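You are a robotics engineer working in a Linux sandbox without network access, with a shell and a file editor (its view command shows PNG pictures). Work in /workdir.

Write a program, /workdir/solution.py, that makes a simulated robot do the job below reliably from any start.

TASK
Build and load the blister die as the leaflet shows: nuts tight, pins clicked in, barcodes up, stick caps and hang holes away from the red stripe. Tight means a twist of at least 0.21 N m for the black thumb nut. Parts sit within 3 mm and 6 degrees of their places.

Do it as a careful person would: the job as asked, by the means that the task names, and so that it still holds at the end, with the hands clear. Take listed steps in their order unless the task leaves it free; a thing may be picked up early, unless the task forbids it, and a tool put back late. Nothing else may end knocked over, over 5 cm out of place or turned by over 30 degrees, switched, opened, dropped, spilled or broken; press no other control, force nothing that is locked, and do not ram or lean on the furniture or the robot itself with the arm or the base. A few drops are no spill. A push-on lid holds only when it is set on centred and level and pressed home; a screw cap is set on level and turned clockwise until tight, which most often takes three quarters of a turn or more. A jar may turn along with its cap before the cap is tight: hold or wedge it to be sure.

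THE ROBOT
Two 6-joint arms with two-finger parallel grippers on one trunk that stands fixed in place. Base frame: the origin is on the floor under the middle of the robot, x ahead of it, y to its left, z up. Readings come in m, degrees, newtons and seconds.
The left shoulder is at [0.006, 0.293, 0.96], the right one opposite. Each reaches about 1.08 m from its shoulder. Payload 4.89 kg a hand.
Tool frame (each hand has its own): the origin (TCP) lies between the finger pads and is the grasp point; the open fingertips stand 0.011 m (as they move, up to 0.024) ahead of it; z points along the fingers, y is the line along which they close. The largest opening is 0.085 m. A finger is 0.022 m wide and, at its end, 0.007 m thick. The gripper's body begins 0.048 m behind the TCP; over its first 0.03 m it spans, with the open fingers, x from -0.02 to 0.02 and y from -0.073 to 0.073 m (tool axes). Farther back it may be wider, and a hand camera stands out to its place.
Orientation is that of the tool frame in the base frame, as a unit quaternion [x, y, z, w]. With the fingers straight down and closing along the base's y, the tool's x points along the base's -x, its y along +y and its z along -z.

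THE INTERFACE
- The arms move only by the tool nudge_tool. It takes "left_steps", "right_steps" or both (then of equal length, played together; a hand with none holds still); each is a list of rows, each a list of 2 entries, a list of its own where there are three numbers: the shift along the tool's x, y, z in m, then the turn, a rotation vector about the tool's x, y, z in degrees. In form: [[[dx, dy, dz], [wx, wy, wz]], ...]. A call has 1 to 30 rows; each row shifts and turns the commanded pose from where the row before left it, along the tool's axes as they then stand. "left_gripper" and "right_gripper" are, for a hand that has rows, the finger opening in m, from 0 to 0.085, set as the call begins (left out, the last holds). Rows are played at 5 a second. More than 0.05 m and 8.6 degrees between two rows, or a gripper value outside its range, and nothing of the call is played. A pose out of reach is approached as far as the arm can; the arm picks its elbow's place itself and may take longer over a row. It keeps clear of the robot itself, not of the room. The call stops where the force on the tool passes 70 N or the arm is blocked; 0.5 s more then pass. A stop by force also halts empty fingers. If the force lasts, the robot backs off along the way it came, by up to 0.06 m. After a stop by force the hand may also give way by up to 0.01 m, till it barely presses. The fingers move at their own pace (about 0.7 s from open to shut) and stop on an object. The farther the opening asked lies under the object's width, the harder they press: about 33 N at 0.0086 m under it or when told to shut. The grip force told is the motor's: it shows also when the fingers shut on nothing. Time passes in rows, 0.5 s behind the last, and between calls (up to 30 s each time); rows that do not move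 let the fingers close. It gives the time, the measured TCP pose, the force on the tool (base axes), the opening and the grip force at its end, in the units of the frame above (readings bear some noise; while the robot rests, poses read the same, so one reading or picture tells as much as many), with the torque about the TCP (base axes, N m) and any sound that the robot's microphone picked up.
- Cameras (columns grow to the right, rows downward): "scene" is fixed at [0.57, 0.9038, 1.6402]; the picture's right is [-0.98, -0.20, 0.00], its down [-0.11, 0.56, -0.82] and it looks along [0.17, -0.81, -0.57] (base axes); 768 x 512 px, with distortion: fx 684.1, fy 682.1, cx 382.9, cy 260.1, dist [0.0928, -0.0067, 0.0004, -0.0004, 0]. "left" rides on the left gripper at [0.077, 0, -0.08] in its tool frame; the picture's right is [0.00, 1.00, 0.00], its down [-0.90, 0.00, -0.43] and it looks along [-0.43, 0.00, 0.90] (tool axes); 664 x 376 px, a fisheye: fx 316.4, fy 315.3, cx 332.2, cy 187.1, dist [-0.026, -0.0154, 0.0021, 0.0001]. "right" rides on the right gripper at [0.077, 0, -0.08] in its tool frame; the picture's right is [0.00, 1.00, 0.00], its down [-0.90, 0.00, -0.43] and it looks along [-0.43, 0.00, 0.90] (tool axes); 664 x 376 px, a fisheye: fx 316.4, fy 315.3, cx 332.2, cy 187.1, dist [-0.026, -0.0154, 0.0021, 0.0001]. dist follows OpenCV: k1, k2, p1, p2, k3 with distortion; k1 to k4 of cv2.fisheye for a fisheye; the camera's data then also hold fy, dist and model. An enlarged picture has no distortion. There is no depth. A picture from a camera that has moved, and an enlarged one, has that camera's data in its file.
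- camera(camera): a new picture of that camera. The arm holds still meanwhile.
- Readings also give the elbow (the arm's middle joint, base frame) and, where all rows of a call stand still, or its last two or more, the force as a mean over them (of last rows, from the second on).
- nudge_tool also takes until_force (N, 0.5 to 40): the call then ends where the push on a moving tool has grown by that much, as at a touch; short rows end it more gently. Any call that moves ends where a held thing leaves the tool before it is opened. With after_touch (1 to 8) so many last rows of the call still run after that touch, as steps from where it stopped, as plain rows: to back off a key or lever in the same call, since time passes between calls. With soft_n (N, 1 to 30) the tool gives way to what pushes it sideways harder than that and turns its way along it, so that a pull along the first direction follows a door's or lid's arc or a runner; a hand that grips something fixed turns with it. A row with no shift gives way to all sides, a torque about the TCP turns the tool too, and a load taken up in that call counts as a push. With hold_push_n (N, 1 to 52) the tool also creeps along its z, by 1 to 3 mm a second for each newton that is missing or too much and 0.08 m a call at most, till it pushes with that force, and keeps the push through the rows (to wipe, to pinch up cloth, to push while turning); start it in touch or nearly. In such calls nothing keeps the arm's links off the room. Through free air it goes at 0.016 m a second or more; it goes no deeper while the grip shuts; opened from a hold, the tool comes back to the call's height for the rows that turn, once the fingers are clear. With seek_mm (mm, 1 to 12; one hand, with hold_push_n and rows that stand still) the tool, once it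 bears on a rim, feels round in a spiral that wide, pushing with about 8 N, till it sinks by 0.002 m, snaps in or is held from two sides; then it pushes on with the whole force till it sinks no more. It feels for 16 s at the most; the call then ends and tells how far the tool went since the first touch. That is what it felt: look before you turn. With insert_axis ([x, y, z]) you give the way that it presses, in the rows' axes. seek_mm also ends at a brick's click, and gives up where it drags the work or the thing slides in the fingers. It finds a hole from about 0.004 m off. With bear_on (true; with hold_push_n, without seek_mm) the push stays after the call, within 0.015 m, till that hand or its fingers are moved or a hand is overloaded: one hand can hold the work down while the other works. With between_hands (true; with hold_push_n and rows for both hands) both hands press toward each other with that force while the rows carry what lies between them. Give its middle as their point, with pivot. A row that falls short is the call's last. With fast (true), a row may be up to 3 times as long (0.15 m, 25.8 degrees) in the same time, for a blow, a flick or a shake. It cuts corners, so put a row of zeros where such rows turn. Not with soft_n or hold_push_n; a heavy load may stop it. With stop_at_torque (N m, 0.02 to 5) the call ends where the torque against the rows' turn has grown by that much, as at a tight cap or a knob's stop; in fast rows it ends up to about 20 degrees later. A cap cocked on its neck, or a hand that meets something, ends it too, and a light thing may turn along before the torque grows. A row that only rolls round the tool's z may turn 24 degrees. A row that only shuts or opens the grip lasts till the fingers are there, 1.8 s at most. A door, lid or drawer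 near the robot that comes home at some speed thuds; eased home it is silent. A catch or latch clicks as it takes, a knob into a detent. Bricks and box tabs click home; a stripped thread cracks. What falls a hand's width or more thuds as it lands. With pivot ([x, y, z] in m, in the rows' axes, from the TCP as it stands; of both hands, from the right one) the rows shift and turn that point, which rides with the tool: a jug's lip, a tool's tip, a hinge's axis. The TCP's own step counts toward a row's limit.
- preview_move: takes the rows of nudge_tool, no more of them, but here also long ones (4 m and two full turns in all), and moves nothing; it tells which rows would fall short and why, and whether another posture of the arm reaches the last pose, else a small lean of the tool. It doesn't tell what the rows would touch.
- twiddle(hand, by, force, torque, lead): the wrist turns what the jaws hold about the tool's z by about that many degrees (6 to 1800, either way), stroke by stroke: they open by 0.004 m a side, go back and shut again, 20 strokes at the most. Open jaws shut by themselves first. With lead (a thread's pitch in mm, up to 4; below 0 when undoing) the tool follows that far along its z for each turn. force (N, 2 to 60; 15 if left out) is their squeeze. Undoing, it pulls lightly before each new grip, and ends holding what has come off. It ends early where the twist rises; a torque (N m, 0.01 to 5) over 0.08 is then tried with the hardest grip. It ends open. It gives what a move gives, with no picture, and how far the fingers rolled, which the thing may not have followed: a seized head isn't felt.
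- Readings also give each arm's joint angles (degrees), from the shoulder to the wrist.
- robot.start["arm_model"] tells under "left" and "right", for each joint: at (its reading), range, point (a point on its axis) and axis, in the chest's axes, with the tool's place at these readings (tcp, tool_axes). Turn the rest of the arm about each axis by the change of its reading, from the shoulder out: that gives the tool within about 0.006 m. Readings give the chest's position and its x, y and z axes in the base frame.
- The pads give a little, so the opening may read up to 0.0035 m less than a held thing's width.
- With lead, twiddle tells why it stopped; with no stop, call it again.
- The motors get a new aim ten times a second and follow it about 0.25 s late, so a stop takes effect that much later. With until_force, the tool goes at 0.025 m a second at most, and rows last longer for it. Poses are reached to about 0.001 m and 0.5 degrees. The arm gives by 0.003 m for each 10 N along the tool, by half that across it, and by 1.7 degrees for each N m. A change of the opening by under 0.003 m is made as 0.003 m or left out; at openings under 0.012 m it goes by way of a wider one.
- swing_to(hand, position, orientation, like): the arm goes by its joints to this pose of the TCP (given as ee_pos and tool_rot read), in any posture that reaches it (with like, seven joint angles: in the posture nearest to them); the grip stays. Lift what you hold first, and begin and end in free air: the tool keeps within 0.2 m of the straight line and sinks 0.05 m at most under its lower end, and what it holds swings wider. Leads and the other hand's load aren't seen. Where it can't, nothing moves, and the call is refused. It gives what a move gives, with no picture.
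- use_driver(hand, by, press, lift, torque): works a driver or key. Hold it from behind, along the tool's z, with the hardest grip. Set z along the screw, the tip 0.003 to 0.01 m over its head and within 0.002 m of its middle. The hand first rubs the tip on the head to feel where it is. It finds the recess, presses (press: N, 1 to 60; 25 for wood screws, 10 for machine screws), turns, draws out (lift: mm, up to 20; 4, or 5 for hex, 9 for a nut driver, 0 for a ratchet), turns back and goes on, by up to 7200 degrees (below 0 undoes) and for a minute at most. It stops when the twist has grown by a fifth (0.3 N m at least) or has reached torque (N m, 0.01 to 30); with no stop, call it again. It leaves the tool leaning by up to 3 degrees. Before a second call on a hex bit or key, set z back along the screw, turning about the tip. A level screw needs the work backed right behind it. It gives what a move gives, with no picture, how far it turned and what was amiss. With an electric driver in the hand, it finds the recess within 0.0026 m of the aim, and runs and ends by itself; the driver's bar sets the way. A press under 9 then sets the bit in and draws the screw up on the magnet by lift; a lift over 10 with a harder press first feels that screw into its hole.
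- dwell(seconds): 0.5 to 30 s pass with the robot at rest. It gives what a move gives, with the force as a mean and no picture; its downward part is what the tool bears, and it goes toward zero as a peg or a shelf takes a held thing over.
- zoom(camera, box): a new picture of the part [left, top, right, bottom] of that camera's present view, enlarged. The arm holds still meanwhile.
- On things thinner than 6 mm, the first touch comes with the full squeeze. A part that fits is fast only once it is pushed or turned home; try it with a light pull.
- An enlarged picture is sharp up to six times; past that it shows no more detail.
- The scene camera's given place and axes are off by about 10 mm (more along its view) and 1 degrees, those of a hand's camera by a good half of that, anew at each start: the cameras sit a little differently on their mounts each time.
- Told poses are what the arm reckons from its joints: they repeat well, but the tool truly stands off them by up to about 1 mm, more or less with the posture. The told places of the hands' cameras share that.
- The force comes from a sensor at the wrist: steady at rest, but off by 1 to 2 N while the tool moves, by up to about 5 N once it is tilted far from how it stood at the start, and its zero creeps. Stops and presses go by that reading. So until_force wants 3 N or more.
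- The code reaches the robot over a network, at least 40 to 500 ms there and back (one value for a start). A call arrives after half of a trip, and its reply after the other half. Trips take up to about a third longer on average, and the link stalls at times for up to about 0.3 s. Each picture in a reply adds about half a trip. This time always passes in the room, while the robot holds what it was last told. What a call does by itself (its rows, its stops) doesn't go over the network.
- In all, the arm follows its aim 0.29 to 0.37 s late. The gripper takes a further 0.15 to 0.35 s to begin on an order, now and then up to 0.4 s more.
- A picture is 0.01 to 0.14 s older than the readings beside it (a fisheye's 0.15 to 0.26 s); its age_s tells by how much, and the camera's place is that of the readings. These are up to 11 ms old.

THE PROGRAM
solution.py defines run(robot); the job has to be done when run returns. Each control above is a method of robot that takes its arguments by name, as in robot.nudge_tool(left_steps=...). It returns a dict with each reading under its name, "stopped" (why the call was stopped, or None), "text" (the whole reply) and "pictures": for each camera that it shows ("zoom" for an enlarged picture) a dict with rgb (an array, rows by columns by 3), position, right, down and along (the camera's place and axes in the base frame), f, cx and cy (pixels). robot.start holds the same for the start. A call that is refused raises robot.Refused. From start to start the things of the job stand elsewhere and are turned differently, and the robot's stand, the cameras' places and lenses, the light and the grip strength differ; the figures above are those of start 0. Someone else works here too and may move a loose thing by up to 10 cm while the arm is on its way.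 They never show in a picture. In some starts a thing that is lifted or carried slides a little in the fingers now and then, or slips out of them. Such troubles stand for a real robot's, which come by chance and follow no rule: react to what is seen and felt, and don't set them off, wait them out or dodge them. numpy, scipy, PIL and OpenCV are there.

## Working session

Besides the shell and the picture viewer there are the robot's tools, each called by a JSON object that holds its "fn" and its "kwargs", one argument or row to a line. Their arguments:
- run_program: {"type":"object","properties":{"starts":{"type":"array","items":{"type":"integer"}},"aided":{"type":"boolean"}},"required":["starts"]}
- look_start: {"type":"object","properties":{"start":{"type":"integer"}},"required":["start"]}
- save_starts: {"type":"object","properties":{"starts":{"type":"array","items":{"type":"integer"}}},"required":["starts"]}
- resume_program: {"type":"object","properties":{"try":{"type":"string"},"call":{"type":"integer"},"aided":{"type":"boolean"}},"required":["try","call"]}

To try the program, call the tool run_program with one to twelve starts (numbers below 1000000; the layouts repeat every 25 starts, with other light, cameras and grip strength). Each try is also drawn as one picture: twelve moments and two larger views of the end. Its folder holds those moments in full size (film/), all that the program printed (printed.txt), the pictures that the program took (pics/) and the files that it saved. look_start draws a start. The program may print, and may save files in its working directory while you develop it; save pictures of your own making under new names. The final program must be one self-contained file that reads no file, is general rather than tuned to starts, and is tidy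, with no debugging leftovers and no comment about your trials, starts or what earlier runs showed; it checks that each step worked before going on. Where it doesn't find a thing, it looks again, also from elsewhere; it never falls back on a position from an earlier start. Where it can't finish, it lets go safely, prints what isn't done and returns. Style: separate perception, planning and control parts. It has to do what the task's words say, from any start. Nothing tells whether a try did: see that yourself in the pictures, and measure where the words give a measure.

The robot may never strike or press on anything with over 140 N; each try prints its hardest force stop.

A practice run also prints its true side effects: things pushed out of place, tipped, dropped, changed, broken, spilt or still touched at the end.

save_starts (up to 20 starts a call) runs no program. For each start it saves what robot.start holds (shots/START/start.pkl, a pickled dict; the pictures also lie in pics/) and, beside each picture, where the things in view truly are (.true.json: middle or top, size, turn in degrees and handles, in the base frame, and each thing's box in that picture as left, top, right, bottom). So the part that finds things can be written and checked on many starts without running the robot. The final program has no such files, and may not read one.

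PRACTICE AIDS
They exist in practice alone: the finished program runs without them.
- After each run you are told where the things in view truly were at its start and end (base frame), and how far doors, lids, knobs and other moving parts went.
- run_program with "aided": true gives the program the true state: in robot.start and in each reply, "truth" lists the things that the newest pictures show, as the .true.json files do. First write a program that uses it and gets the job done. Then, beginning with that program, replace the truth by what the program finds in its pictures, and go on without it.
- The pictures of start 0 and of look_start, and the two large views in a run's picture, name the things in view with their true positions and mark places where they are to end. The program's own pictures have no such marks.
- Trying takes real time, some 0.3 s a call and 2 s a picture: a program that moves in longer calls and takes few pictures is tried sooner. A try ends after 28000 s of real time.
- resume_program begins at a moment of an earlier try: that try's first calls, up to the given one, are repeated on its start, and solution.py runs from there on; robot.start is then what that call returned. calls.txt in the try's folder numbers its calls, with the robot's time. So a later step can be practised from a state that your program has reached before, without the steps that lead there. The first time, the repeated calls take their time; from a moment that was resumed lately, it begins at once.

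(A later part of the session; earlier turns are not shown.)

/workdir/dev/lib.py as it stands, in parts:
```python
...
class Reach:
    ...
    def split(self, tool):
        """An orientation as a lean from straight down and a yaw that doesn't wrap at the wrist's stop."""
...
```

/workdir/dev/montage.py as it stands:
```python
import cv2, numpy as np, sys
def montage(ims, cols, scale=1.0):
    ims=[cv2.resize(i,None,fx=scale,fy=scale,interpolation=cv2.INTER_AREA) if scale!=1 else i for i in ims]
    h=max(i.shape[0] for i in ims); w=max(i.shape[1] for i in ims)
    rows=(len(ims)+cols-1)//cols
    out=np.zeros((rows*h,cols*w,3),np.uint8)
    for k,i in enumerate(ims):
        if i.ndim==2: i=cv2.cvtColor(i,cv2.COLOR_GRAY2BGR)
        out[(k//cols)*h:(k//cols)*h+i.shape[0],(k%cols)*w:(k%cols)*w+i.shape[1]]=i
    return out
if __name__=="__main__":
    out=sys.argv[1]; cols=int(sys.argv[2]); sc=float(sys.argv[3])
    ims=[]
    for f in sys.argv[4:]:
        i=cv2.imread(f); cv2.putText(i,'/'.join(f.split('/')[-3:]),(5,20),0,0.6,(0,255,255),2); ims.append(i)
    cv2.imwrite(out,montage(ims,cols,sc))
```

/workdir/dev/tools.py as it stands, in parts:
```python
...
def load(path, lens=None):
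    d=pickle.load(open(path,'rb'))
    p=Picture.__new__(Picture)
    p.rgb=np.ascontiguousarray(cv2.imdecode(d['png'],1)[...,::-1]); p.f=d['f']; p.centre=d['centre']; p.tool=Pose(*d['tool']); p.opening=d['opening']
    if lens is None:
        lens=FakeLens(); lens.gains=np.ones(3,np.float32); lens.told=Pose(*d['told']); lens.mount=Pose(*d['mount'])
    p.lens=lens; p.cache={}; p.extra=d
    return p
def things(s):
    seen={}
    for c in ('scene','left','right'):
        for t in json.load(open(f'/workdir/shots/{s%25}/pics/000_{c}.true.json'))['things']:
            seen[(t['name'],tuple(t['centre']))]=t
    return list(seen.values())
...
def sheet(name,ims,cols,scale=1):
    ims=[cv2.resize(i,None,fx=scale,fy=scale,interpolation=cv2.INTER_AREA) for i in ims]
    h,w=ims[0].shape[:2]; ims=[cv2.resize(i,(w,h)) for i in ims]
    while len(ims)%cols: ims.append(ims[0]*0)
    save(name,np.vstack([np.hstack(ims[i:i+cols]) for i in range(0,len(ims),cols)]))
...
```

```bash
cd /workdir/dev/src; cat 50_kin.py 70_control.py; cat ../exp/data1.py ../exp/dbg.py
```

```text
# ----------------------------------------------------------------------------
# Planning: reach
# ----------------------------------------------------------------------------

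class Reach:
    """Closed-form reach of one arm."""
    STRETCH, ROLL_LIMIT = 0.817, 175.0
    WRIST_ASIDE, WRIST_AHEAD, TOOL_LENGTH = 0.134, 0.100, 0.242

    def __init__(self, start, side):
        self.sign = 1.0 if side == "right" else -1.0
        self.base = np.array(start["arm_model"][side]["point"][0]) + start["chest position"]

    def solve(self, tool):
        """Shoulder-to-wrist distance, the wrist's roll (counter-clockwise from above), the arm's bearing."""
        axis = tool.R[:, 2]
        wrist = tool.p - self.TOOL_LENGTH * axis - self.base
        aside = np.degrees(np.arcsin(min(1.0, self.WRIST_ASIDE / np.hypot(*wrist[:2]))))
        swing = bearing(wrist) - self.sign * aside
        link = unit(np.cross(axis, heading(swing + 90)))
        elbow_line = wrist - self.WRIST_AHEAD * link
        ahead = -tool.R[:, 0]
        roll = np.degrees(np.arctan2(np.cross(ahead, link) @ axis, link @ ahead))
        return np.hypot(elbow_line @ heading(swing), elbow_line[2]), roll, swing

    def margin(self, tool):
        """How far the pose lies inside the arm's reach; negative outside it or past the wrist's stop."""
        stretch, roll, _ = self.solve(tool)
        return min(self.STRETCH - stretch, (self.ROLL_LIMIT - abs(roll)) * 2 * MM)

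    def split(self, tool):
        """An orientation as a lean from straight down and a yaw that doesn't wrap at the wrist's stop."""
        axis = tool.R[:, 2]
        hinge = np.cross(-UP, axis)
        lean = hinge / max(np.linalg.norm(hinge), 1e-9) * np.degrees(np.arctan2(np.linalg.norm(hinge), -axis[2]))
        yaw = bearing((turn(-lean) @ tool.R @ HAND_DOWN)[:, 0])
        _, roll, swing = self.solve(tool)
        return lean, swing + roll + wrap(yaw - swing - roll)

    def line(self, start, end, fractions):
        """Poses along a straight move, turning the way round that the wrist allows."""
        (lean0, yaw0), (lean1, yaw1) = self.split(start), self.split(end)
        return [Pose(start.p + t * (end.p - start.p),
                     turn(lean0 + t * (lean1 - lean0)) @ spin(yaw0 + t * (yaw1 - yaw0)) @ HAND_DOWN)
                for t in fractions]


# ----------------------------------------------------------------------------
# Control
# ----------------------------------------------------------------------------

class Trouble(Exception):
    """A step went wrong in a way that another attempt may mend."""


class Arm:
    """One arm with its gripper and camera."""
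    ROW_TIME, ROW_SHIFT, ROW_TURN, ROWS = 0.2, 0.048, 8.3, 30

    def __init__(self, robot, side):
        self.robot, self.side = robot, side
        self.reach, self.lens = Reach(robot.start, side), Lens(robot.start, side)
        self.reply = robot.start
        self.aim = self.pose

    def read(self, name):
        return self.reply[f"{self.side}_{name}"]

    @property
    def pose(self):
        return Pose(np.array(self.read("ee_pos")), Rotation.from_quat(self.read("tool_rot")).as_matrix())

    @property
    def opening(self):
        return self.read("grip_width")

    @property
    def force(self):
        return np.array(self.read("wrist_force"))

    def play(self, poses, opening=None, rest=0, **options):
        """Runs through the poses, one a row; returns why it was stopped, or None."""
        poses = list(poses)
        poses += (poses[-1:] or [self.aim]) * rest
        while poses:
            batch, poses = poses[:self.ROWS], poses[self.ROWS:]
            steps = [a.inv @ b for a, b in zip([self.aim] + batch, batch)]
            call = {self.side + "_steps": [[s.p.tolist(), turn_of(s.R).tolist()] for s in steps]}
            if opening is not None:
                call[self.side + "_gripper"] = float(np.clip(opening, 0.0, 0.085))
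                opening = None
            self.reply = self.robot.nudge_tool(**call, **options)
            self.aim = batch[-1]
            if self.reply["stopped"]:
                self.aim = self.pose
                return self.reply["stopped"]
        return None

    def rows(self, start, end, speed):
        """The rows of a straight move."""
        (lean0, yaw0), (lean1, yaw1) = self.reach.split(start), self.reach.split(end)
        angle = np.hypot(np.linalg.norm(lean1 - lean0), yaw1 - yaw0)
        shift = np.linalg.norm(end.p - start.p)
        count = int(np.ceil(max(shift / min(self.ROW_SHIFT, speed * self.ROW_TIME), angle / self.ROW_TURN, 1e-6)))
        while True:
            poses = self.reach.line(start, end, np.arange(1, count + 1) / count)
            if max(a.gap(b)[1] for a, b in zip([start] + poses, poses)) <= self.ROW_TURN + 0.2:
                return poses
            count += 1

    def move(self, *waypoints, speed=0.24, **options):
        poses = [self.aim]
        for waypoint in waypoints:
            poses += self.rows(poses[-1], waypoint, speed)
        return self.play(poses[1:], **options)

    def look(self, points=None, least=56):
        """An enlarged picture round `points`; without them, the widest square one."""
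        if points is None:
            points, least = (self.aim @ self.lens.mount)(UP), self.lens.size[1]
        reply = self.robot.zoom(camera=self.side, box=self.lens.box_round(self.aim, points, least))
        return Picture(reply["pictures"]["zoom"], self.lens, self.opening)

def stripe(pic, z, region):
    im=cv2.GaussianBlur(pic.rgb,(0,0),1).astype(float)+4
    m=((im[...,0]>1.6*im[...,1])&(im[...,0]>1.45*im[...,2])).astype(np.uint8)
    n,lab=cv2.connectedComponents(m); best=None
    for i in range(1,n):
        v,u=np.nonzero(lab==i)
        if len(u)<150: continue
        P=pic.on_plane(np.stack([u,v],1),z)[:,:2]; c=P.mean(0); w,V=np.linalg.eigh(np.cov(P.T)); size=np.sqrt(12*w)
        if size[0]<0.012 and 0.09<size[1]<0.15 and region[0]<c[1]<region[1] and c[0]<0.95:
            best=(c,wrap(bearing(V[:,0]),180))
    return best
def lowest(T): return min(T(box_corners(*b))[:,2].min() for b in hand_boxes(0.085))
def view(arm,target,yaw,slant,dist):
    out=unit((target-arm.reach.base)*vec(1,1,0))
    for lean in range(0,60,5):
        T=Pose(vec(0,0,0),turn(np.cross(-UP,out)*lean)@hand_pose([0,0,0],yaw,slant).R)
        T=T.shifted(target-(T@arm.lens.mount)(UP*dist))
        if arm.reach.margin(T)>0.01 and lowest(T)>0.83: return T
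def hover(arm,c,yaw,top):
    for tilt in (0,10,20,30):
        for y in sorted((wrap(yaw),wrap(yaw+180)),key=abs):
            for t in (tilt,-tilt):
                G=hand_pose(vec(c[0],c[1],top+0.07),y,t)
                if arm.reach.margin(G)>0.005: return G
def run(robot):
    L, R = Arm(robot, 'left'), Arm(robot, 'right')
    T={(t['name'],tuple(t['centre'])):t for t in robot.camera(camera='scene')['truth']+robot.start['truth']}
    L.move(hand_pose([0.5,0.42,1.05]))
    for i,(x,y,t) in enumerate([(0.82,-0.64,-10),(0.82,-0.42,-10),(0.66,-0.42,-10),(0.9,-0.25,8),(0.66,-0.15,-10),(0.82,-0.2,-10)]):
        R.move(hand_pose([x,y,1.04],0,t), rest=1); p=keep(R.look(),f'sr{i}')
    c,yaw=stripe(p,0.752,(-0.4,-0.05)); B=vec(*c,0.752)+0.04*heading(yaw); print('die',c+0.0782*heading(yaw)[:2],yaw)
    views=[(0,-20,0.34),(0,0,0.23),(80,0,0.23),(80,-10,0.32),(150,0,0.28),(-100,-10,0.32),(-100,0,0.23)]
    for k,(yw,t,d) in enumerate(views):
        V=view(R,B,yw,t,d)
        if V is None: print('skipR',k); continue
        R.move(V,rest=2); keep(R.look(),f'cr{k}',B=B,yaw=yaw)
    todo=[]
    for k,t in enumerate(sorted(T.values(),key=lambda t:-t['centre'][1])):
        name=t['name'].split()[-1]; yaw=t['yaw']+(0 if name=='pin' else 90); c=np.array(t['centre'])
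        G=hover(R,c,yaw,t['foot_top_z'][1])
        if G is None: todo.append((k,t,name,yaw,c)); continue
        R.move(R.aim.at_height(max(R.aim.p[2],0.87)),G.at_height(0.87),G,rest=2)
        keep(R.look(),f'h_{name}{k}',truth=t)
        if name in('pin','nut'): keep(R.look(c+box_corners(-0.03*np.ones(3),0.03*np.ones(3))*vec(1,1,0)),f'z_{name}{k}',truth=t)
    R.move(R.aim.at_height(0.95),hand_pose([0.5,-0.55,1.05]))
    for i,(x,y,t) in enumerate([(0.66,0.14,-10),(0.9,0.12,8),(0.82,0.14,-10)]):
        L.move(hand_pose([x,y,1.04],0,t), rest=1); keep(L.look(),f'sl{i}')
    for k,(yw,t,d) in enumerate(views):
        V=view(L,B,yw-40,t,d+0.03)
        if V is None: print('skipL',k); continue
        L.move(V,rest=2); keep(L.look(),f'cl{k}',B=B,yaw=yaw)
    L.move(L.aim.at_height(0.98))
    for k,t,name,yaw,c in todo:
        G=hover(L,c,yaw,t['foot_top_z'][1])
        if G is None: print('nobody',name,c,yaw); continue
        L.move(L.aim.at_height(max(L.aim.p[2],0.87)),G.at_height(0.87),G,rest=2)
        keep(L.look(),f'g_{name}{k}',truth=t)
    L.move(L.aim.at_height(0.95))
    print('t',L.reply['time'])

import pickle, time
np.set_printoptions(precision=4, suppress=True, linewidth=200)
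def keep(pic, name, **extra):
    ok, buf = cv2.imencode('.png', pic.rgb[..., ::-1])
    pickle.dump(dict(png=buf, f=pic.f, centre=pic.centre, tool=(pic.tool.p, pic.tool.R), told=(pic.lens.told.p, pic.lens.told.R), mount=(pic.lens.mount.p, pic.lens.mount.R), opening=pic.opening, **extra), open(name + '.pk', 'wb'))
    return pic
def state(arm, tag=''):
    d = arm.pose.p - arm.aim.p
    print(f"{tag} t={arm.reply['time']} p={(arm.pose.p*1000).round(1)} w={arm.opening} g={arm.read('finger_force')} F={arm.force} T={arm.read('ft_torque')}")
    extra = [l for l in arm.reply['text'].split('\n') if not l.startswith(('time', 'left', 'right', 'chest', 'truth'))]
    if extra: print('   >>', extra)
def truth(robot, side='right'):
    return robot.camera(camera='scene')['truth']
```

```bash
cd /workdir/dev; cat tools.py cal1.py ev1.py ev2.py; ls ../runs ../runs/005_start0 ../runs/010_start25 | head -120
```

```text
import sys, pickle, glob, json, re, cv2, numpy as np
sys.path.insert(0,'/workdir/dev')
import lib
from lib import *
from montage import montage
np.set_printoptions(precision=4, suppress=True, linewidth=200)
class FakeLens: pass
def load(path, lens=None):
    d=pickle.load(open(path,'rb'))
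    p=Picture.__new__(Picture)
    p.rgb=np.ascontiguousarray(cv2.imdecode(d['png'],1)[...,::-1]); p.f=d['f']; p.centre=d['centre']; p.tool=Pose(*d['tool']); p.opening=d['opening']
    if lens is None:
        lens=FakeLens(); lens.gains=np.ones(3,np.float32); lens.told=Pose(*d['told']); lens.mount=Pose(*d['mount'])
    p.lens=lens; p.cache={}; p.extra=d
    return p
def things(s):
    seen={}
    for c in ('scene','left','right'):
        for t in json.load(open(f'/workdir/shots/{s%25}/pics/000_{c}.true.json'))['things']:
            seen[(t['name'],tuple(t['centre']))]=t
    return list(seen.values())
def ortho(pic,x0,x1,y0,y1,z,res):
    xs=np.arange(x1,x0,-res); ys=np.arange(y1,y0,-res)
    X,Y=np.meshgrid(xs,ys,indexing='ij')
    uv=pic.project(np.stack([X,Y,np.full_like(X,z)],-1)).astype(np.float32)
    return cv2.remap(pic.rgb,uv[...,0],uv[...,1],cv2.INTER_LINEAR)
def save(name,rgb): cv2.imwrite('/workdir/out/'+name,rgb[...,::-1] if rgb.ndim==3 else rgb)

def draw(pic,pose,outline,im=None,mask=True):
    im=pic.rgb.copy() if im is None else im
    for e in outline(pose.inv(pic.pose.p)):
        uv=pic.project(pose(e.points))
        for (u,v),s in zip(uv,pic.shows(uv)):
            cv2.circle(im,(int(u*16),int(v*16)),12,(0,255,255) if s else (255,0,255),-1,cv2.LINE_AA,4)
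    return im
def ortho_at(pic,pose,x0,x1,y0,y1,z,res):
    xs=np.arange(x1,x0,-res); ys=np.arange(y1,y0,-res)
    X,Y=np.meshgrid(xs,ys,indexing='ij')
    uv=pic.project(pose(np.stack([X,Y,np.full_like(X,z)],-1))).astype(np.float32)
    return cv2.remap(pic.rgb,uv[...,0],uv[...,1],cv2.INTER_CUBIC)
def group(pattern):
    fs=sorted(glob.glob(pattern),key=lambda f:[int(x) for x in re.findall(r'\d+',f)]); ps=[load(fs[0])]
    return ps+[load(f,ps[0].lens) for f in fs[1:]]
def sheet(name,ims,cols,scale=1):
    ims=[cv2.resize(i,None,fx=scale,fy=scale,interpolation=cv2.INTER_AREA) for i in ims]
    h,w=ims[0].shape[:2]; ims=[cv2.resize(i,(w,h)) for i in ims]
    while len(ims)%cols: ims.append(ims[0]*0)
    save(name,np.vstack([np.hstack(ims[i:i+cols]) for i in range(0,len(ims),cols)]))
def lens_of(path):
    d=pickle.load(open(path,'rb')); L=Lens.__new__(Lens); L.told=Pose(*d['told']); L.mount=Pose(*d['mount']); L.gains=np.ones(3,np.float32)
    L.balance(load(path,L)); return L
def files(pattern): return sorted(glob.glob(pattern),key=lambda f:[int(x) for x in re.findall(r'\d+',f)])
def residuals(pics_poses,outline,width=1.5*MM):
    """per edge group: list of (model point, outward, signed residual mm (found edge further outward = +))"""
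    out={}
    for p,pose in pics_poses:
        for k,e in enumerate(outline(pose.inv(p.pose.p))):
            for sel in np.array_split(np.arange(len(e.points)),1):
                m=match_edges(p,pose,[e],width)
                if not m.found.any(): continue
                pts=m.points[m.found]; idx=[np.argmin(np.linalg.norm(e.points-q,axis=1)) for q in pts]
                o=e.outward[idx]; o=o/np.linalg.norm(o,axis=1,keepdims=True)
                gain=((p.project(pose(pts+1e-4*o))-p.project(pose(pts)))*m.normals[m.found]).sum(1)/0.1
                out.setdefault(k,[]).append(np.c_[pts*1000,o,-m.misses(pose)/gain])
    return {k:np.vstack(v) for k,v in out.items()}
from tools import *
import time,os
def calib(s,side,run='010'):
    d=f'/workdir/runs/{run}_start{s}/'
    L=lens_of(d+('sr5.pk' if side=='r' else 'sl2.pk')); ps=[load(f,L) for f in files(d+f'c{side}*.pk')]
    c=f'/workdir/out/cal_{run}_{s}{side}.pk'
    if os.path.exists(c):
        a,b,e,f,mis=pickle.load(open(c,'rb')); L.mount=Pose(a,b); return L,ps,Pose(e,f),mis
    x=load(d+'cr0.pk').extra; B,yaw=x['B'],x['yaw']; pose=Pose.level(*(B+0.0375*heading(yaw)),yaw)
    pose,mis=calibrate(L,ps,pose,die_outline)
    pickle.dump((L.mount.p,L.mount.R,pose.p,pose.R,mis),open(c,'wb'))
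    return L,ps,pose,mis
if __name__=='__main__':
    for s in range(25,31):
        for side in 'rl':
            t=time.time(); L,ps,pose,mis=calib(s,side); ch=L.told.inv@L.mount
            print(s,side,len(ps),(pose.p*1000).round(1),round(pose.yaw,2),'mis %.2f'%mis,(ch.p*1000).round(1),turn_of(ch.R).round(2), [ (pose.inv(fit_edges([p],pose,die_outline,LEVEL,2*MM)[0].p)[:2]*1000).round(1).tolist() for p in ps])
from cal1 import *
KN={'nest board':BOARD,'riser bar':RISER,'trial blister':BLISTER,'trial glue stick':STICK,'trial card':CARD,'guide pin':PIN,'black thumb nut':NUT}
import collections
def truth_of(s):
    out=[]
    for t in things(s):
        k=KN[t['name']]; out.append((k,Pose.level(*t['centre'][:2],TABLE+k.height,t['yaw']+(0 if k is PIN else 90))@Pose.level(-0.0055*(k is PIN),0,0)))
    return out
ims=[]
def snap(p,k,P):
    if k is BLISTER: return
    u,v=p.project(P.p); size=60 if k.small else 400
    im=cv2.resize(cv2.getRectSubPix(p.rgb,(size,size),(float(u),float(v))),(250,250),interpolation=cv2.INTER_CUBIC)
    for e in k.outline(P.inv(p.pose.p)):
        for q in (p.project(P(e.points))-(u,v))*250/size+124.5: cv2.circle(im,tuple((q*16).astype(int)),12,(0,255,255),-1,cv2.LINE_AA,4)
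    ims.append(im)
if __name__=='__main__':
  lib.GOOD_SHARE=0.35
  stat=collections.defaultdict(list); tt=collections.Counter()
  for s in range(25,31):
    T=truth_of(s)
    for side,pat in (('r','sr*'),('l','sl*'),('r','h_*')):
        L,_,die,_=calib(s,side)
        def allowed(p): q=die.inv(p); return -0.25<q[0]<0.21 and -0.65<q[1]<0.55
        for f in files(f'/workdir/runs/010_start{s}/{pat}.pk'):
            p=load(f,L)
            for k in LOOSE_KINDS:
                t0=time.time(); F=find_parts(p,k,TABLE+k.height,allowed); tt[k.name]+=time.time()-t0; tt['n']+=1/7
                mine=[P for kk,P in T if kk is k]; hit=set()
                for pose,sh in F:
                    o=mm(5.5*(k is PIN),0,0); d=[np.linalg.norm(pose(o)-P(o)) for P in mine]; i=int(np.argmin(d)) if d else -1
                    if d and d[i]<0.012:
                        hit.add(i); dy=wrap(pose.yaw-mine[i].yaw,k.period) if k.period else 0
                        stat[k.name,'true'].append(sh)
                        if sh>0.6 and abs(dy)>12 and abs(abs(dy)-90)>12: print('yaw',f[14:],k.name,round(dy),round(sh,2)); snap(p,k,pose)
                    elif k is NUT and sh>0.6: stat[k.name,'other'].append(sh)
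                    else:
                        stat[k.name,'false'].append(sh)
                        if sh>0.62: print('false',f[14:],k.name,pose.p,round(sh,2)); snap(p,k,pose)
                for i,P in enumerate(mine):
                    if i not in hit and in_sight(p,k,P)>0.97 and np.linalg.norm(P.p-p.pose.p)<0.5: print('miss',f[14:],k.name,P.p,p.project(P.p).round()); stat[k.name,'miss'].append(0)
  for k in sorted(stat): print(k,len(stat[k]),np.percentile(stat[k],[0,5,25,50,100]).round(2))
  print({k:round(v/tt['n'],2) for k,v in tt.items()})
  if ims: sheet('a.png',ims,6)
from ev1 import *
def world_of(s,hover=False):
    L,cs,die,_=calib(s,'r'); W=World(die)
    ps=[load(f,L) for f in files(f'/workdir/runs/010_start{s}/sr*.pk')]+cs+[load(f,calib(s,'l')[0]) for f in files(f'/workdir/runs/010_start{s}/sl*.pk')]
    for p in ps: W.observe(p); p.cache={}
    W.map_backdrop(ps)
    if hover:
        for f in files(f'/workdir/runs/010_start{s}/[hz]_*.pk'): W.observe(load(f,L))
    return W
def report(W,s):
    T=truth_of(s); out=[]
    for p in W.parts:
        o=mm(5.5*(p.kind is PIN),0,0); c=[(np.linalg.norm((p.pose(o)-P(o))[:2]),P) for k,P in T if k is p.kind]; d,P=min(c,key=lambda x:x[0]) if c else (9,p.pose)
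        out.append(f'{p.kind.name.split()[-1]}:{d*1000:.0f}'+(f'/{wrap(p.pose.yaw-P.yaw,p.kind.period):.0f}' if p.kind.period else ''))
    print(s,{k.name:W.missing(k) for k in LOOSE_KINDS if W.missing(k)},' '.join(out),len(W.fixtures))
def dump(W,s): pickle.dump((W.die.p,W.die.R,[(p.kind.name,p.pose.p,p.pose.R) for p in W.parts],W.backdrop.middles,W.backdrop.axes,W.backdrop.halves),open(f'/workdir/out/world{s}.pk','wb'))
if __name__=='__main__':
    for s in range(25,31):
        t=time.time(); W=world_of(s); report(W,s); print('  t %.0f'%(time.time()-t),((W.die.inv(W.backdrop.middles)[:,0]-0.1414)*1000).round().astype(int))
        for f in files(f'/workdir/runs/010_start{s}/[hz]_*.pk'): W.observe(load(f,calib(s,'r')[0]))
        report(W,s); dump(W,s)
../runs:
003_start0
004_start0
005_start0
006_start0
007_start1
007_start2
007_start3
008_start0
008_start3
009_start4
009_start7
010_start25
010_start26
010_start27
010_start28
010_start29
010_start30

../runs/005_start0:
L00.pkl
L00.png
L01.pkl
L01.png
L10.pkl
L10.png
L11.pkl
L11.png
L20.pkl
L20.png
L21.pkl
L21.png
base.pkl
base.png
blister.pkl
blister.png
calls.txt
card.pkl
card.png
film
film.png
pics
pin1.pkl
pin1.png
pin2.pkl
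pin2.png
pin3.pkl
pin3.png
printed.txt
solution.py
stick.pkl
stick.png
strip.pkl
strip.png

../runs/010_start25:
calls.txt
cl0.pk
cl1.pk
cl2.pk
cl3.pk
cl4.pk
cl5.pk
cl6.pk
cr0.pk
cr1.pk
cr2.pk
cr3.pk
cr4.pk
cr5.pk
cr6.pk
film
film.png
g_board0.pk
h_bar1.pk
h_bar2.pk
h_blister11.pk
h_blister13.pk
h_card12.pk
h_card9.pk
h_nut3.pk
h_pin10.pk
h_pin4.pk
h_pin5.pk
h_pin6.pk
h_pin7.pk
h_pin8.pk
h_stick14.pk
h_stick15.pk
pics
printed.txt
sl0.pk
sl1.pk
sl2.pk
solution.py
sr0.pk
sr1.pk
sr2.pk
sr3.pk
sr4.pk
sr5.pk
z_nut3.pk
z_pin10.pk
z_pin4.pk
z_pin5.pk
z_pin6.pk
z_pin7.pk
z_pin8.pk
```

View /workdir/start0/pics/000_scene.png

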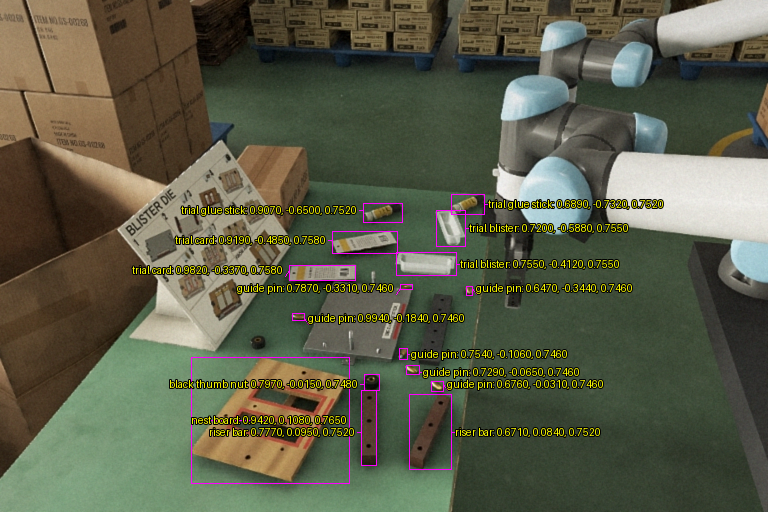

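```bash
cd /workdir; python3 -c "
import cv2,numpy as np
ims=[cv2.imread(f'runs/005_start0/L{i}{j}.png') for i in range(3) for j in range(2)]
print([i.shape for i in ims])
ims=[cv2.resize(i,(600,600)) for i in ims]
cv2.imwrite('out/leaf.png',np.vstack([np.hstack(ims[0:2]),np.hstack(ims[2:4]),np.hstack(ims[4:6])]))
"; ls pics out | head -60
```

```text
[(664, 664, 3), (664, 664, 3), (664, 664, 3), (664, 664, 3), (664, 664, 3), (664, 664, 3)]
out:
a.png
b.png
cal010.pk
cal_010_25l.pk
cal_010_25r.pk
cal_010_26l.pk
cal_010_26r.pk
cal_010_27l.pk
cal_010_27r.pk
cal_010_28l.pk
cal_010_28r.pk
cal_010_29l.pk
cal_010_29r.pk
cal_010_30l.pk
cal_010_30r.pk
leaf.png
m1.png
m2.png
m3.png
survey.png
world25.pk
world26.pk
world27.pk
world28.pk
world29.pk
world30.pk

pics:
```

View /workdir/out/leaf.png

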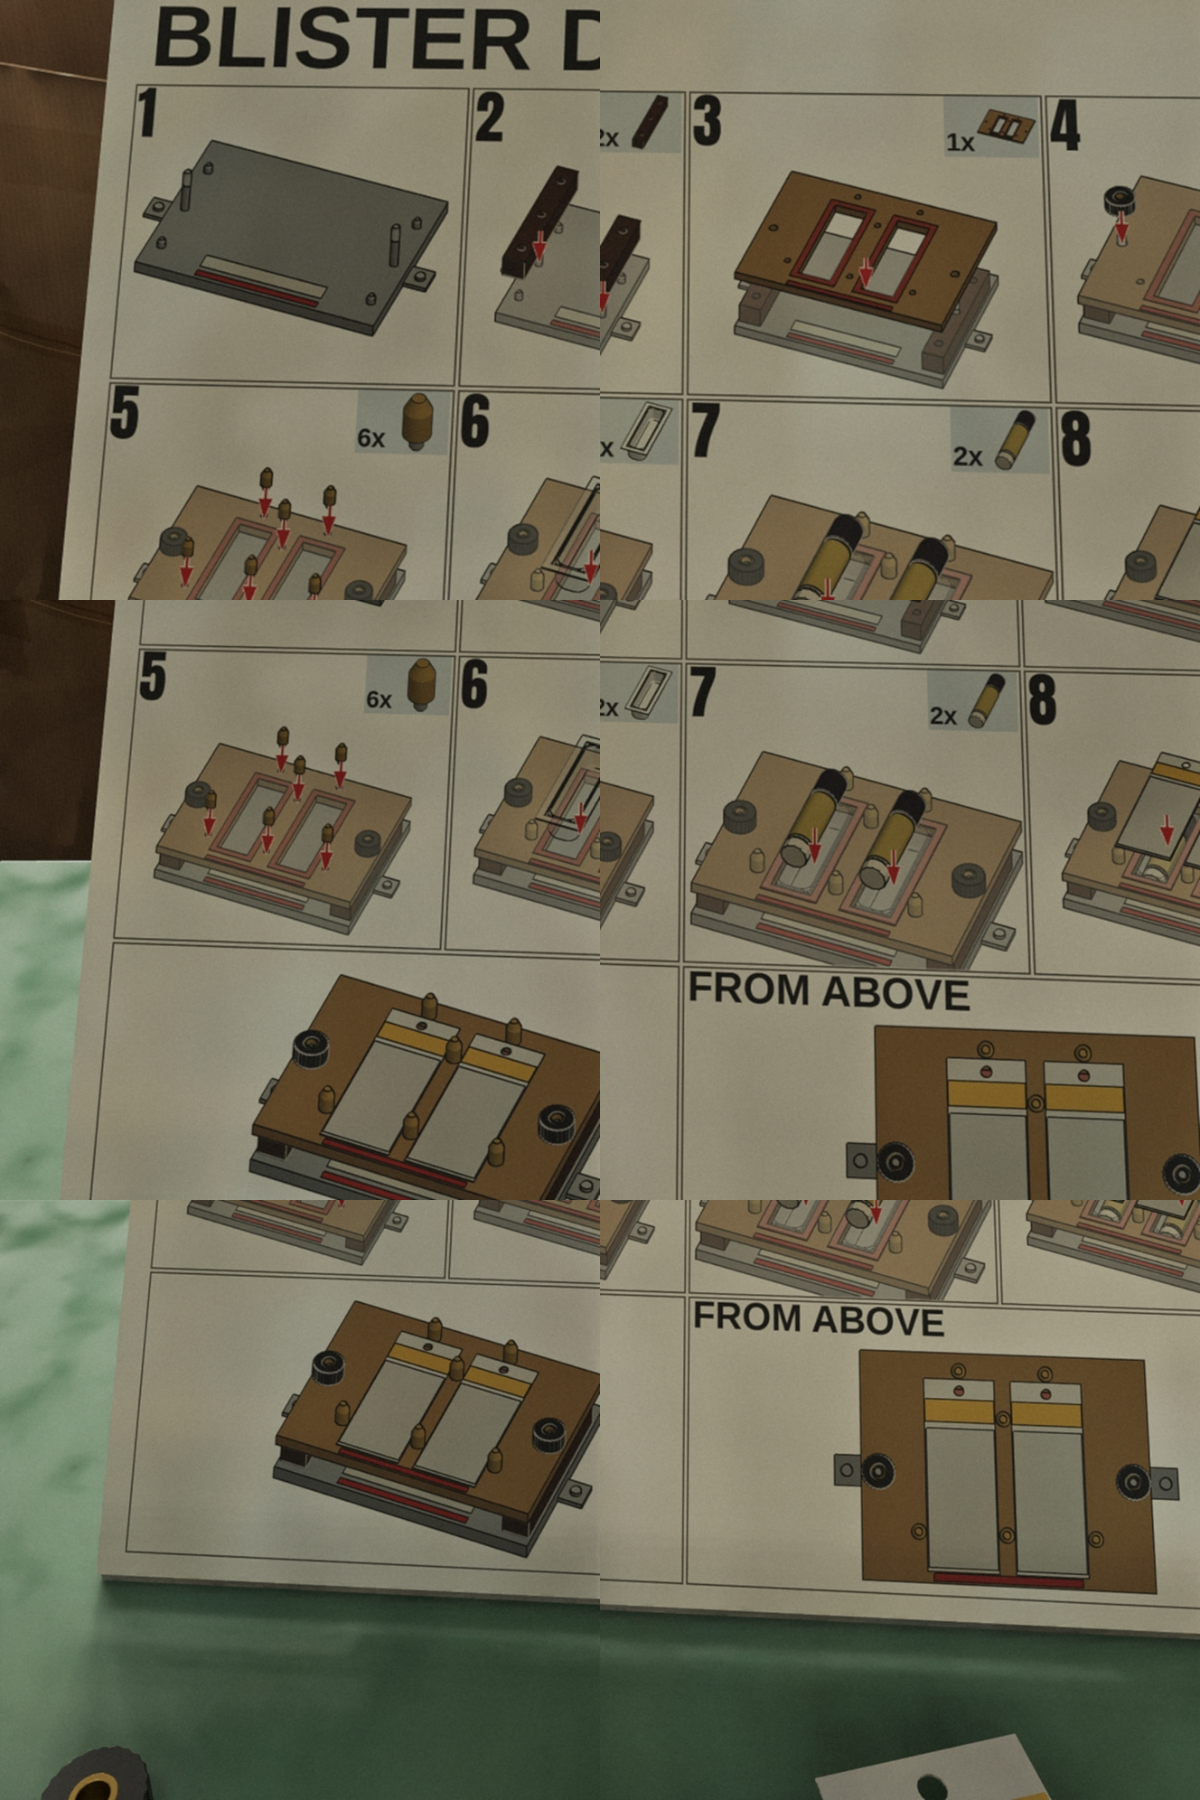

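```bash
cd /workdir/dev; python3 -c "
from tools import *
for t in things(0): print(t)
import collections
for s in range(25):
    print(s,[(t['name'].split()[-1],t['foot_top_z']) for t in things(s) if 'card' in t['name'] or 'board' in t['name']])
"; cat ../runs/010_start25/calls.txt | head -20
```

```text
{'name': 'nest board', 'centre': [0.942, 0.108, 0.765], 'size': [0.236, 0.18, 0.01], 'yaw': -98.0, 'tilt': 0, 'foot_top_z': [0.76, 0.77], 'box': [540, 282, 614, 353]}
{'name': 'riser bar', 'centre': [0.671, 0.084, 0.752], 'size': [0.024, 0.15, 0.024], 'yaw': -11.0, 'tilt': 0, 'foot_top_z': [0.74, 0.764], 'box': [582, 209, 630, 244]}
{'name': 'trial blister', 'centre': [0.755, -0.412, 0.755], 'size': [0.05, 0.134, 0.031], 'yaw': -88.0, 'tilt': 0, 'foot_top_z': [0.74, 0.771], 'box': [337, 255, 376, 327]}
{'name': 'trial glue stick', 'centre': [0.689, -0.732, 0.752], 'size': [0.024, 0.105, 0.024], 'yaw': 140.0, 'tilt': 0, 'foot_top_z': [0.74, 0.764], 'box': [115, 219, 176, 272]}
{'name': 'trial card', 'centre': [0.982, -0.337, 0.758], 'size': [0.058, 0.15, 0.001], 'yaw': -78.0, 'tilt': 0, 'foot_top_z': [0.758, 0.759], 'box': [366, 345, 405, 377]}
{'name': 'riser bar', 'centre': [0.777, 0.095, 0.752], 'size': [0.024, 0.15, 0.024], 'yaw': -168.0, 'tilt': 0, 'foot_top_z': [0.74, 0.764], 'box': [562, 249, 617, 289]}
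{'name': 'trial blister', 'centre': [0.72, -0.588, 0.755], 'size': [0.05, 0.134, 0.031], 'yaw': 18.0, 'tilt': 0, 'foot_top_z': [0.74, 0.771], 'box': [184, 246, 280, 290]}
{'name': 'trial glue stick', 'centre': [0.907, -0.65, 0.752], 'size': [0.024, 0.105, 0.024], 'yaw': 134.0, 'tilt': 0, 'foot_top_z': [0.74, 0.764], 'box': [219, 336, 248, 359]}
{'name': 'trial card', 'centre': [0.919, -0.485, 0.758], 'size': [0.058, 0.15, 0.001], 'yaw': -62.0, 'tilt': 0, 'foot_top_z': [0.758, 0.759], 'box': [273, 325, 344, 374]}
{'name': 'guide pin', 'centre': [0.676, -0.031, 0.746], 'size': [0.012, 0.012, 0.027], 'yaw': 145.0, 'tilt': 90, 'foot_top_z': [0.74, 0.752], 'box': [565, 223, 577, 238]}
{'name': 'guide pin', 'centre': [0.787, -0.331, 0.746], 'size': [0.012, 0.012, 0.027], 'yaw': 34.0, 'tilt': 90, 'foot_top_z': [0.74, 0.752], 'box': [398, 291, 409, 304]}
{'name': 'guide pin', 'centre': [0.647, -0.344, 0.746], 'size': [0.012, 0.012, 0.027], 'yaw': 108.0, 'tilt': 90, 'foot_top_z': [0.74, 0.752], 'box': [399, 218, 420, 230]}
{'name': 'guide pin', 'centre': [0.754, -0.106, 0.746], 'size': [0.012, 0.012, 0.027], 'yaw': -105.0, 'tilt': 90, 'foot_top_z': [0.74, 0.752], 'box': [520, 266, 533, 276]}
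{'name': 'guide pin', 'centre': [0.729, -0.065, 0.746], 'size': [0.012, 0.012, 0.027], 'yaw': 152.0, 'tilt': 90, 'foot_top_z': [0.74, 0.752], 'box': [543, 250, 554, 264]}
{'name': 'guide pin', 'centre': [0.994, -0.184, 0.746], 'size': [0.012, 0.012, 0.027], 'yaw': 170.0, 'tilt': 90, 'foot_top_z': [0.74, 0.752], 'box': [451, 353, 459, 361]}
{'name': 'black thumb nut', 'centre': [0.797, -0.015, 0.748], 'size': [0.028, 0.028, 0.016], 'yaw': 172.0, 'tilt': 0, 'foot_top_z': [0.74, 0.756], 'box': [546, 274, 562, 292]}
0 [('board', [0.76, 0.77]), ('card', [0.758, 0.759]), ('card', [0.758, 0.759])]
1 [('board', [0.76, 0.77]), ('card', [0.758, 0.759]), ('card', [0.758, 0.759])]
2 [('board', [0.76, 0.77]), ('card', [0.758, 0.759]), ('card', [0.758, 0.759])]
3 [('board', [0.76, 0.77]), ('card', [0.758, 0.759]), ('card', [0.758, 0.759])]
4 [('board', [0.76, 0.77]), ('card', [0.758, 0.759]), ('card', [0.758, 0.759])]
5 [('board', [0.76, 0.77]), ('card', [0.758, 0.759]), ('card', [0.758, 0.759])]
6 [('board', [0.76, 0.77]), ('card', [0.758, 0.759]), ('card', [0.758, 0.759])]
7 [('board', [0.76, 0.77]), ('card', [0.758, 0.759]), ('card', [0.758, 0.759])]
8 [('board', [0.76, 0.77]), ('card', [0.758, 0.759]), ('card', [0.758, 0.759])]
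9 [('board', [0.76, 0.77]), ('card', [0.758, 0.759]), ('card', [0.758, 0.759])]
10 [('board', [0.76, 0.77]), ('card', [0.758, 0.759]), ('card', [0.758, 0.759])]
11 [('board', [0.76, 0.77]), ('card', [0.758, 0.759]), ('card', [0.758, 0.759])]
12 [('board', [0.76, 0.77]), ('card', [0.758, 0.759]), ('card', [0.758, 0.759])]
13 [('board', [0.76, 0.77]), ('card', [0.758, 0.759]), ('card', [0.758, 0.759])]
14 [('board', [0.76, 0.77]), ('card', [0.758, 0.759]), ('card', [0.758, 0.759])]
15 [('board', [0.76, 0.77]), ('card', [0.758, 0.759]), ('card', [0.758, 0.759])]
16 [('board', [0.76, 0.77]), ('card', [0.758, 0.759]), ('card', [0.758, 0.759])]
17 [('board', [0.76, 0.77]), ('card', [0.758, 0.759]), ('card', [0.758, 0.759])]
18 [('board', [0.76, 0.77]), ('card', [0.758, 0.759]), ('card', [0.758, 0.759])]
19 [('board', [0.76, 0.77]), ('card', [0.758, 0.759]), ('card', [0.758, 0.759])]
20 [('board', [0.76, 0.77]), ('card', [0.758, 0.759]), ('card', [0.758, 0.759])]
21 [('board', [0.76, 0.77]), ('card', [0.758, 0.759]), ('card', [0.758, 0.759])]
22 [('board', [0.76, 0.77]), ('card', [0.758, 0.759]), ('card', [0.758, 0.759])]
23 [('board', [0.76, 0.77]), ('card', [0.758, 0.759]), ('card', [0.758, 0.759])]
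24 [('board', [0.76, 0.77]), ('card', [0.758, 0.759]), ('card', [0.758, 0.759])]
1 0.1 s camera
2 2.2 s nudge_tool
3 4.9 s nudge_tool
4 5.0 s zoom
5 7.0 s nudge_tool
6 7.1 s zoom
7 9.0 s nudge_tool
8 9.1 s zoom
9 11.6 s nudge_tool
10 11.7 s zoom
11 13.9 s nudge_tool
12 13.9 s zoom
13 15.7 s nudge_tool
14 15.8 s zoom
15 17.4 s nudge_tool
16 17.5 s zoom
17 19.3 s nudge_tool
18 19.3 s zoom
19 22.5 s nudge_tool
20 22.6 s zoom
```

```bash
cd /workdir/dev; python3 -c "
from tools import *
ims=[load(f).rgb for f in ['../runs/010_start25/sr0.pk','../runs/010_start25/sr3.pk','../runs/010_start25/sl0.pk','../runs/010_start25/h_card9.pk','../runs/010_start25/g_board0.pk','../runs/010_start25/cr0.pk']]
print(ims[0].shape)
sheet('a.png',ims,3,0.9)
"
```

```text
(664, 664, 3)
```

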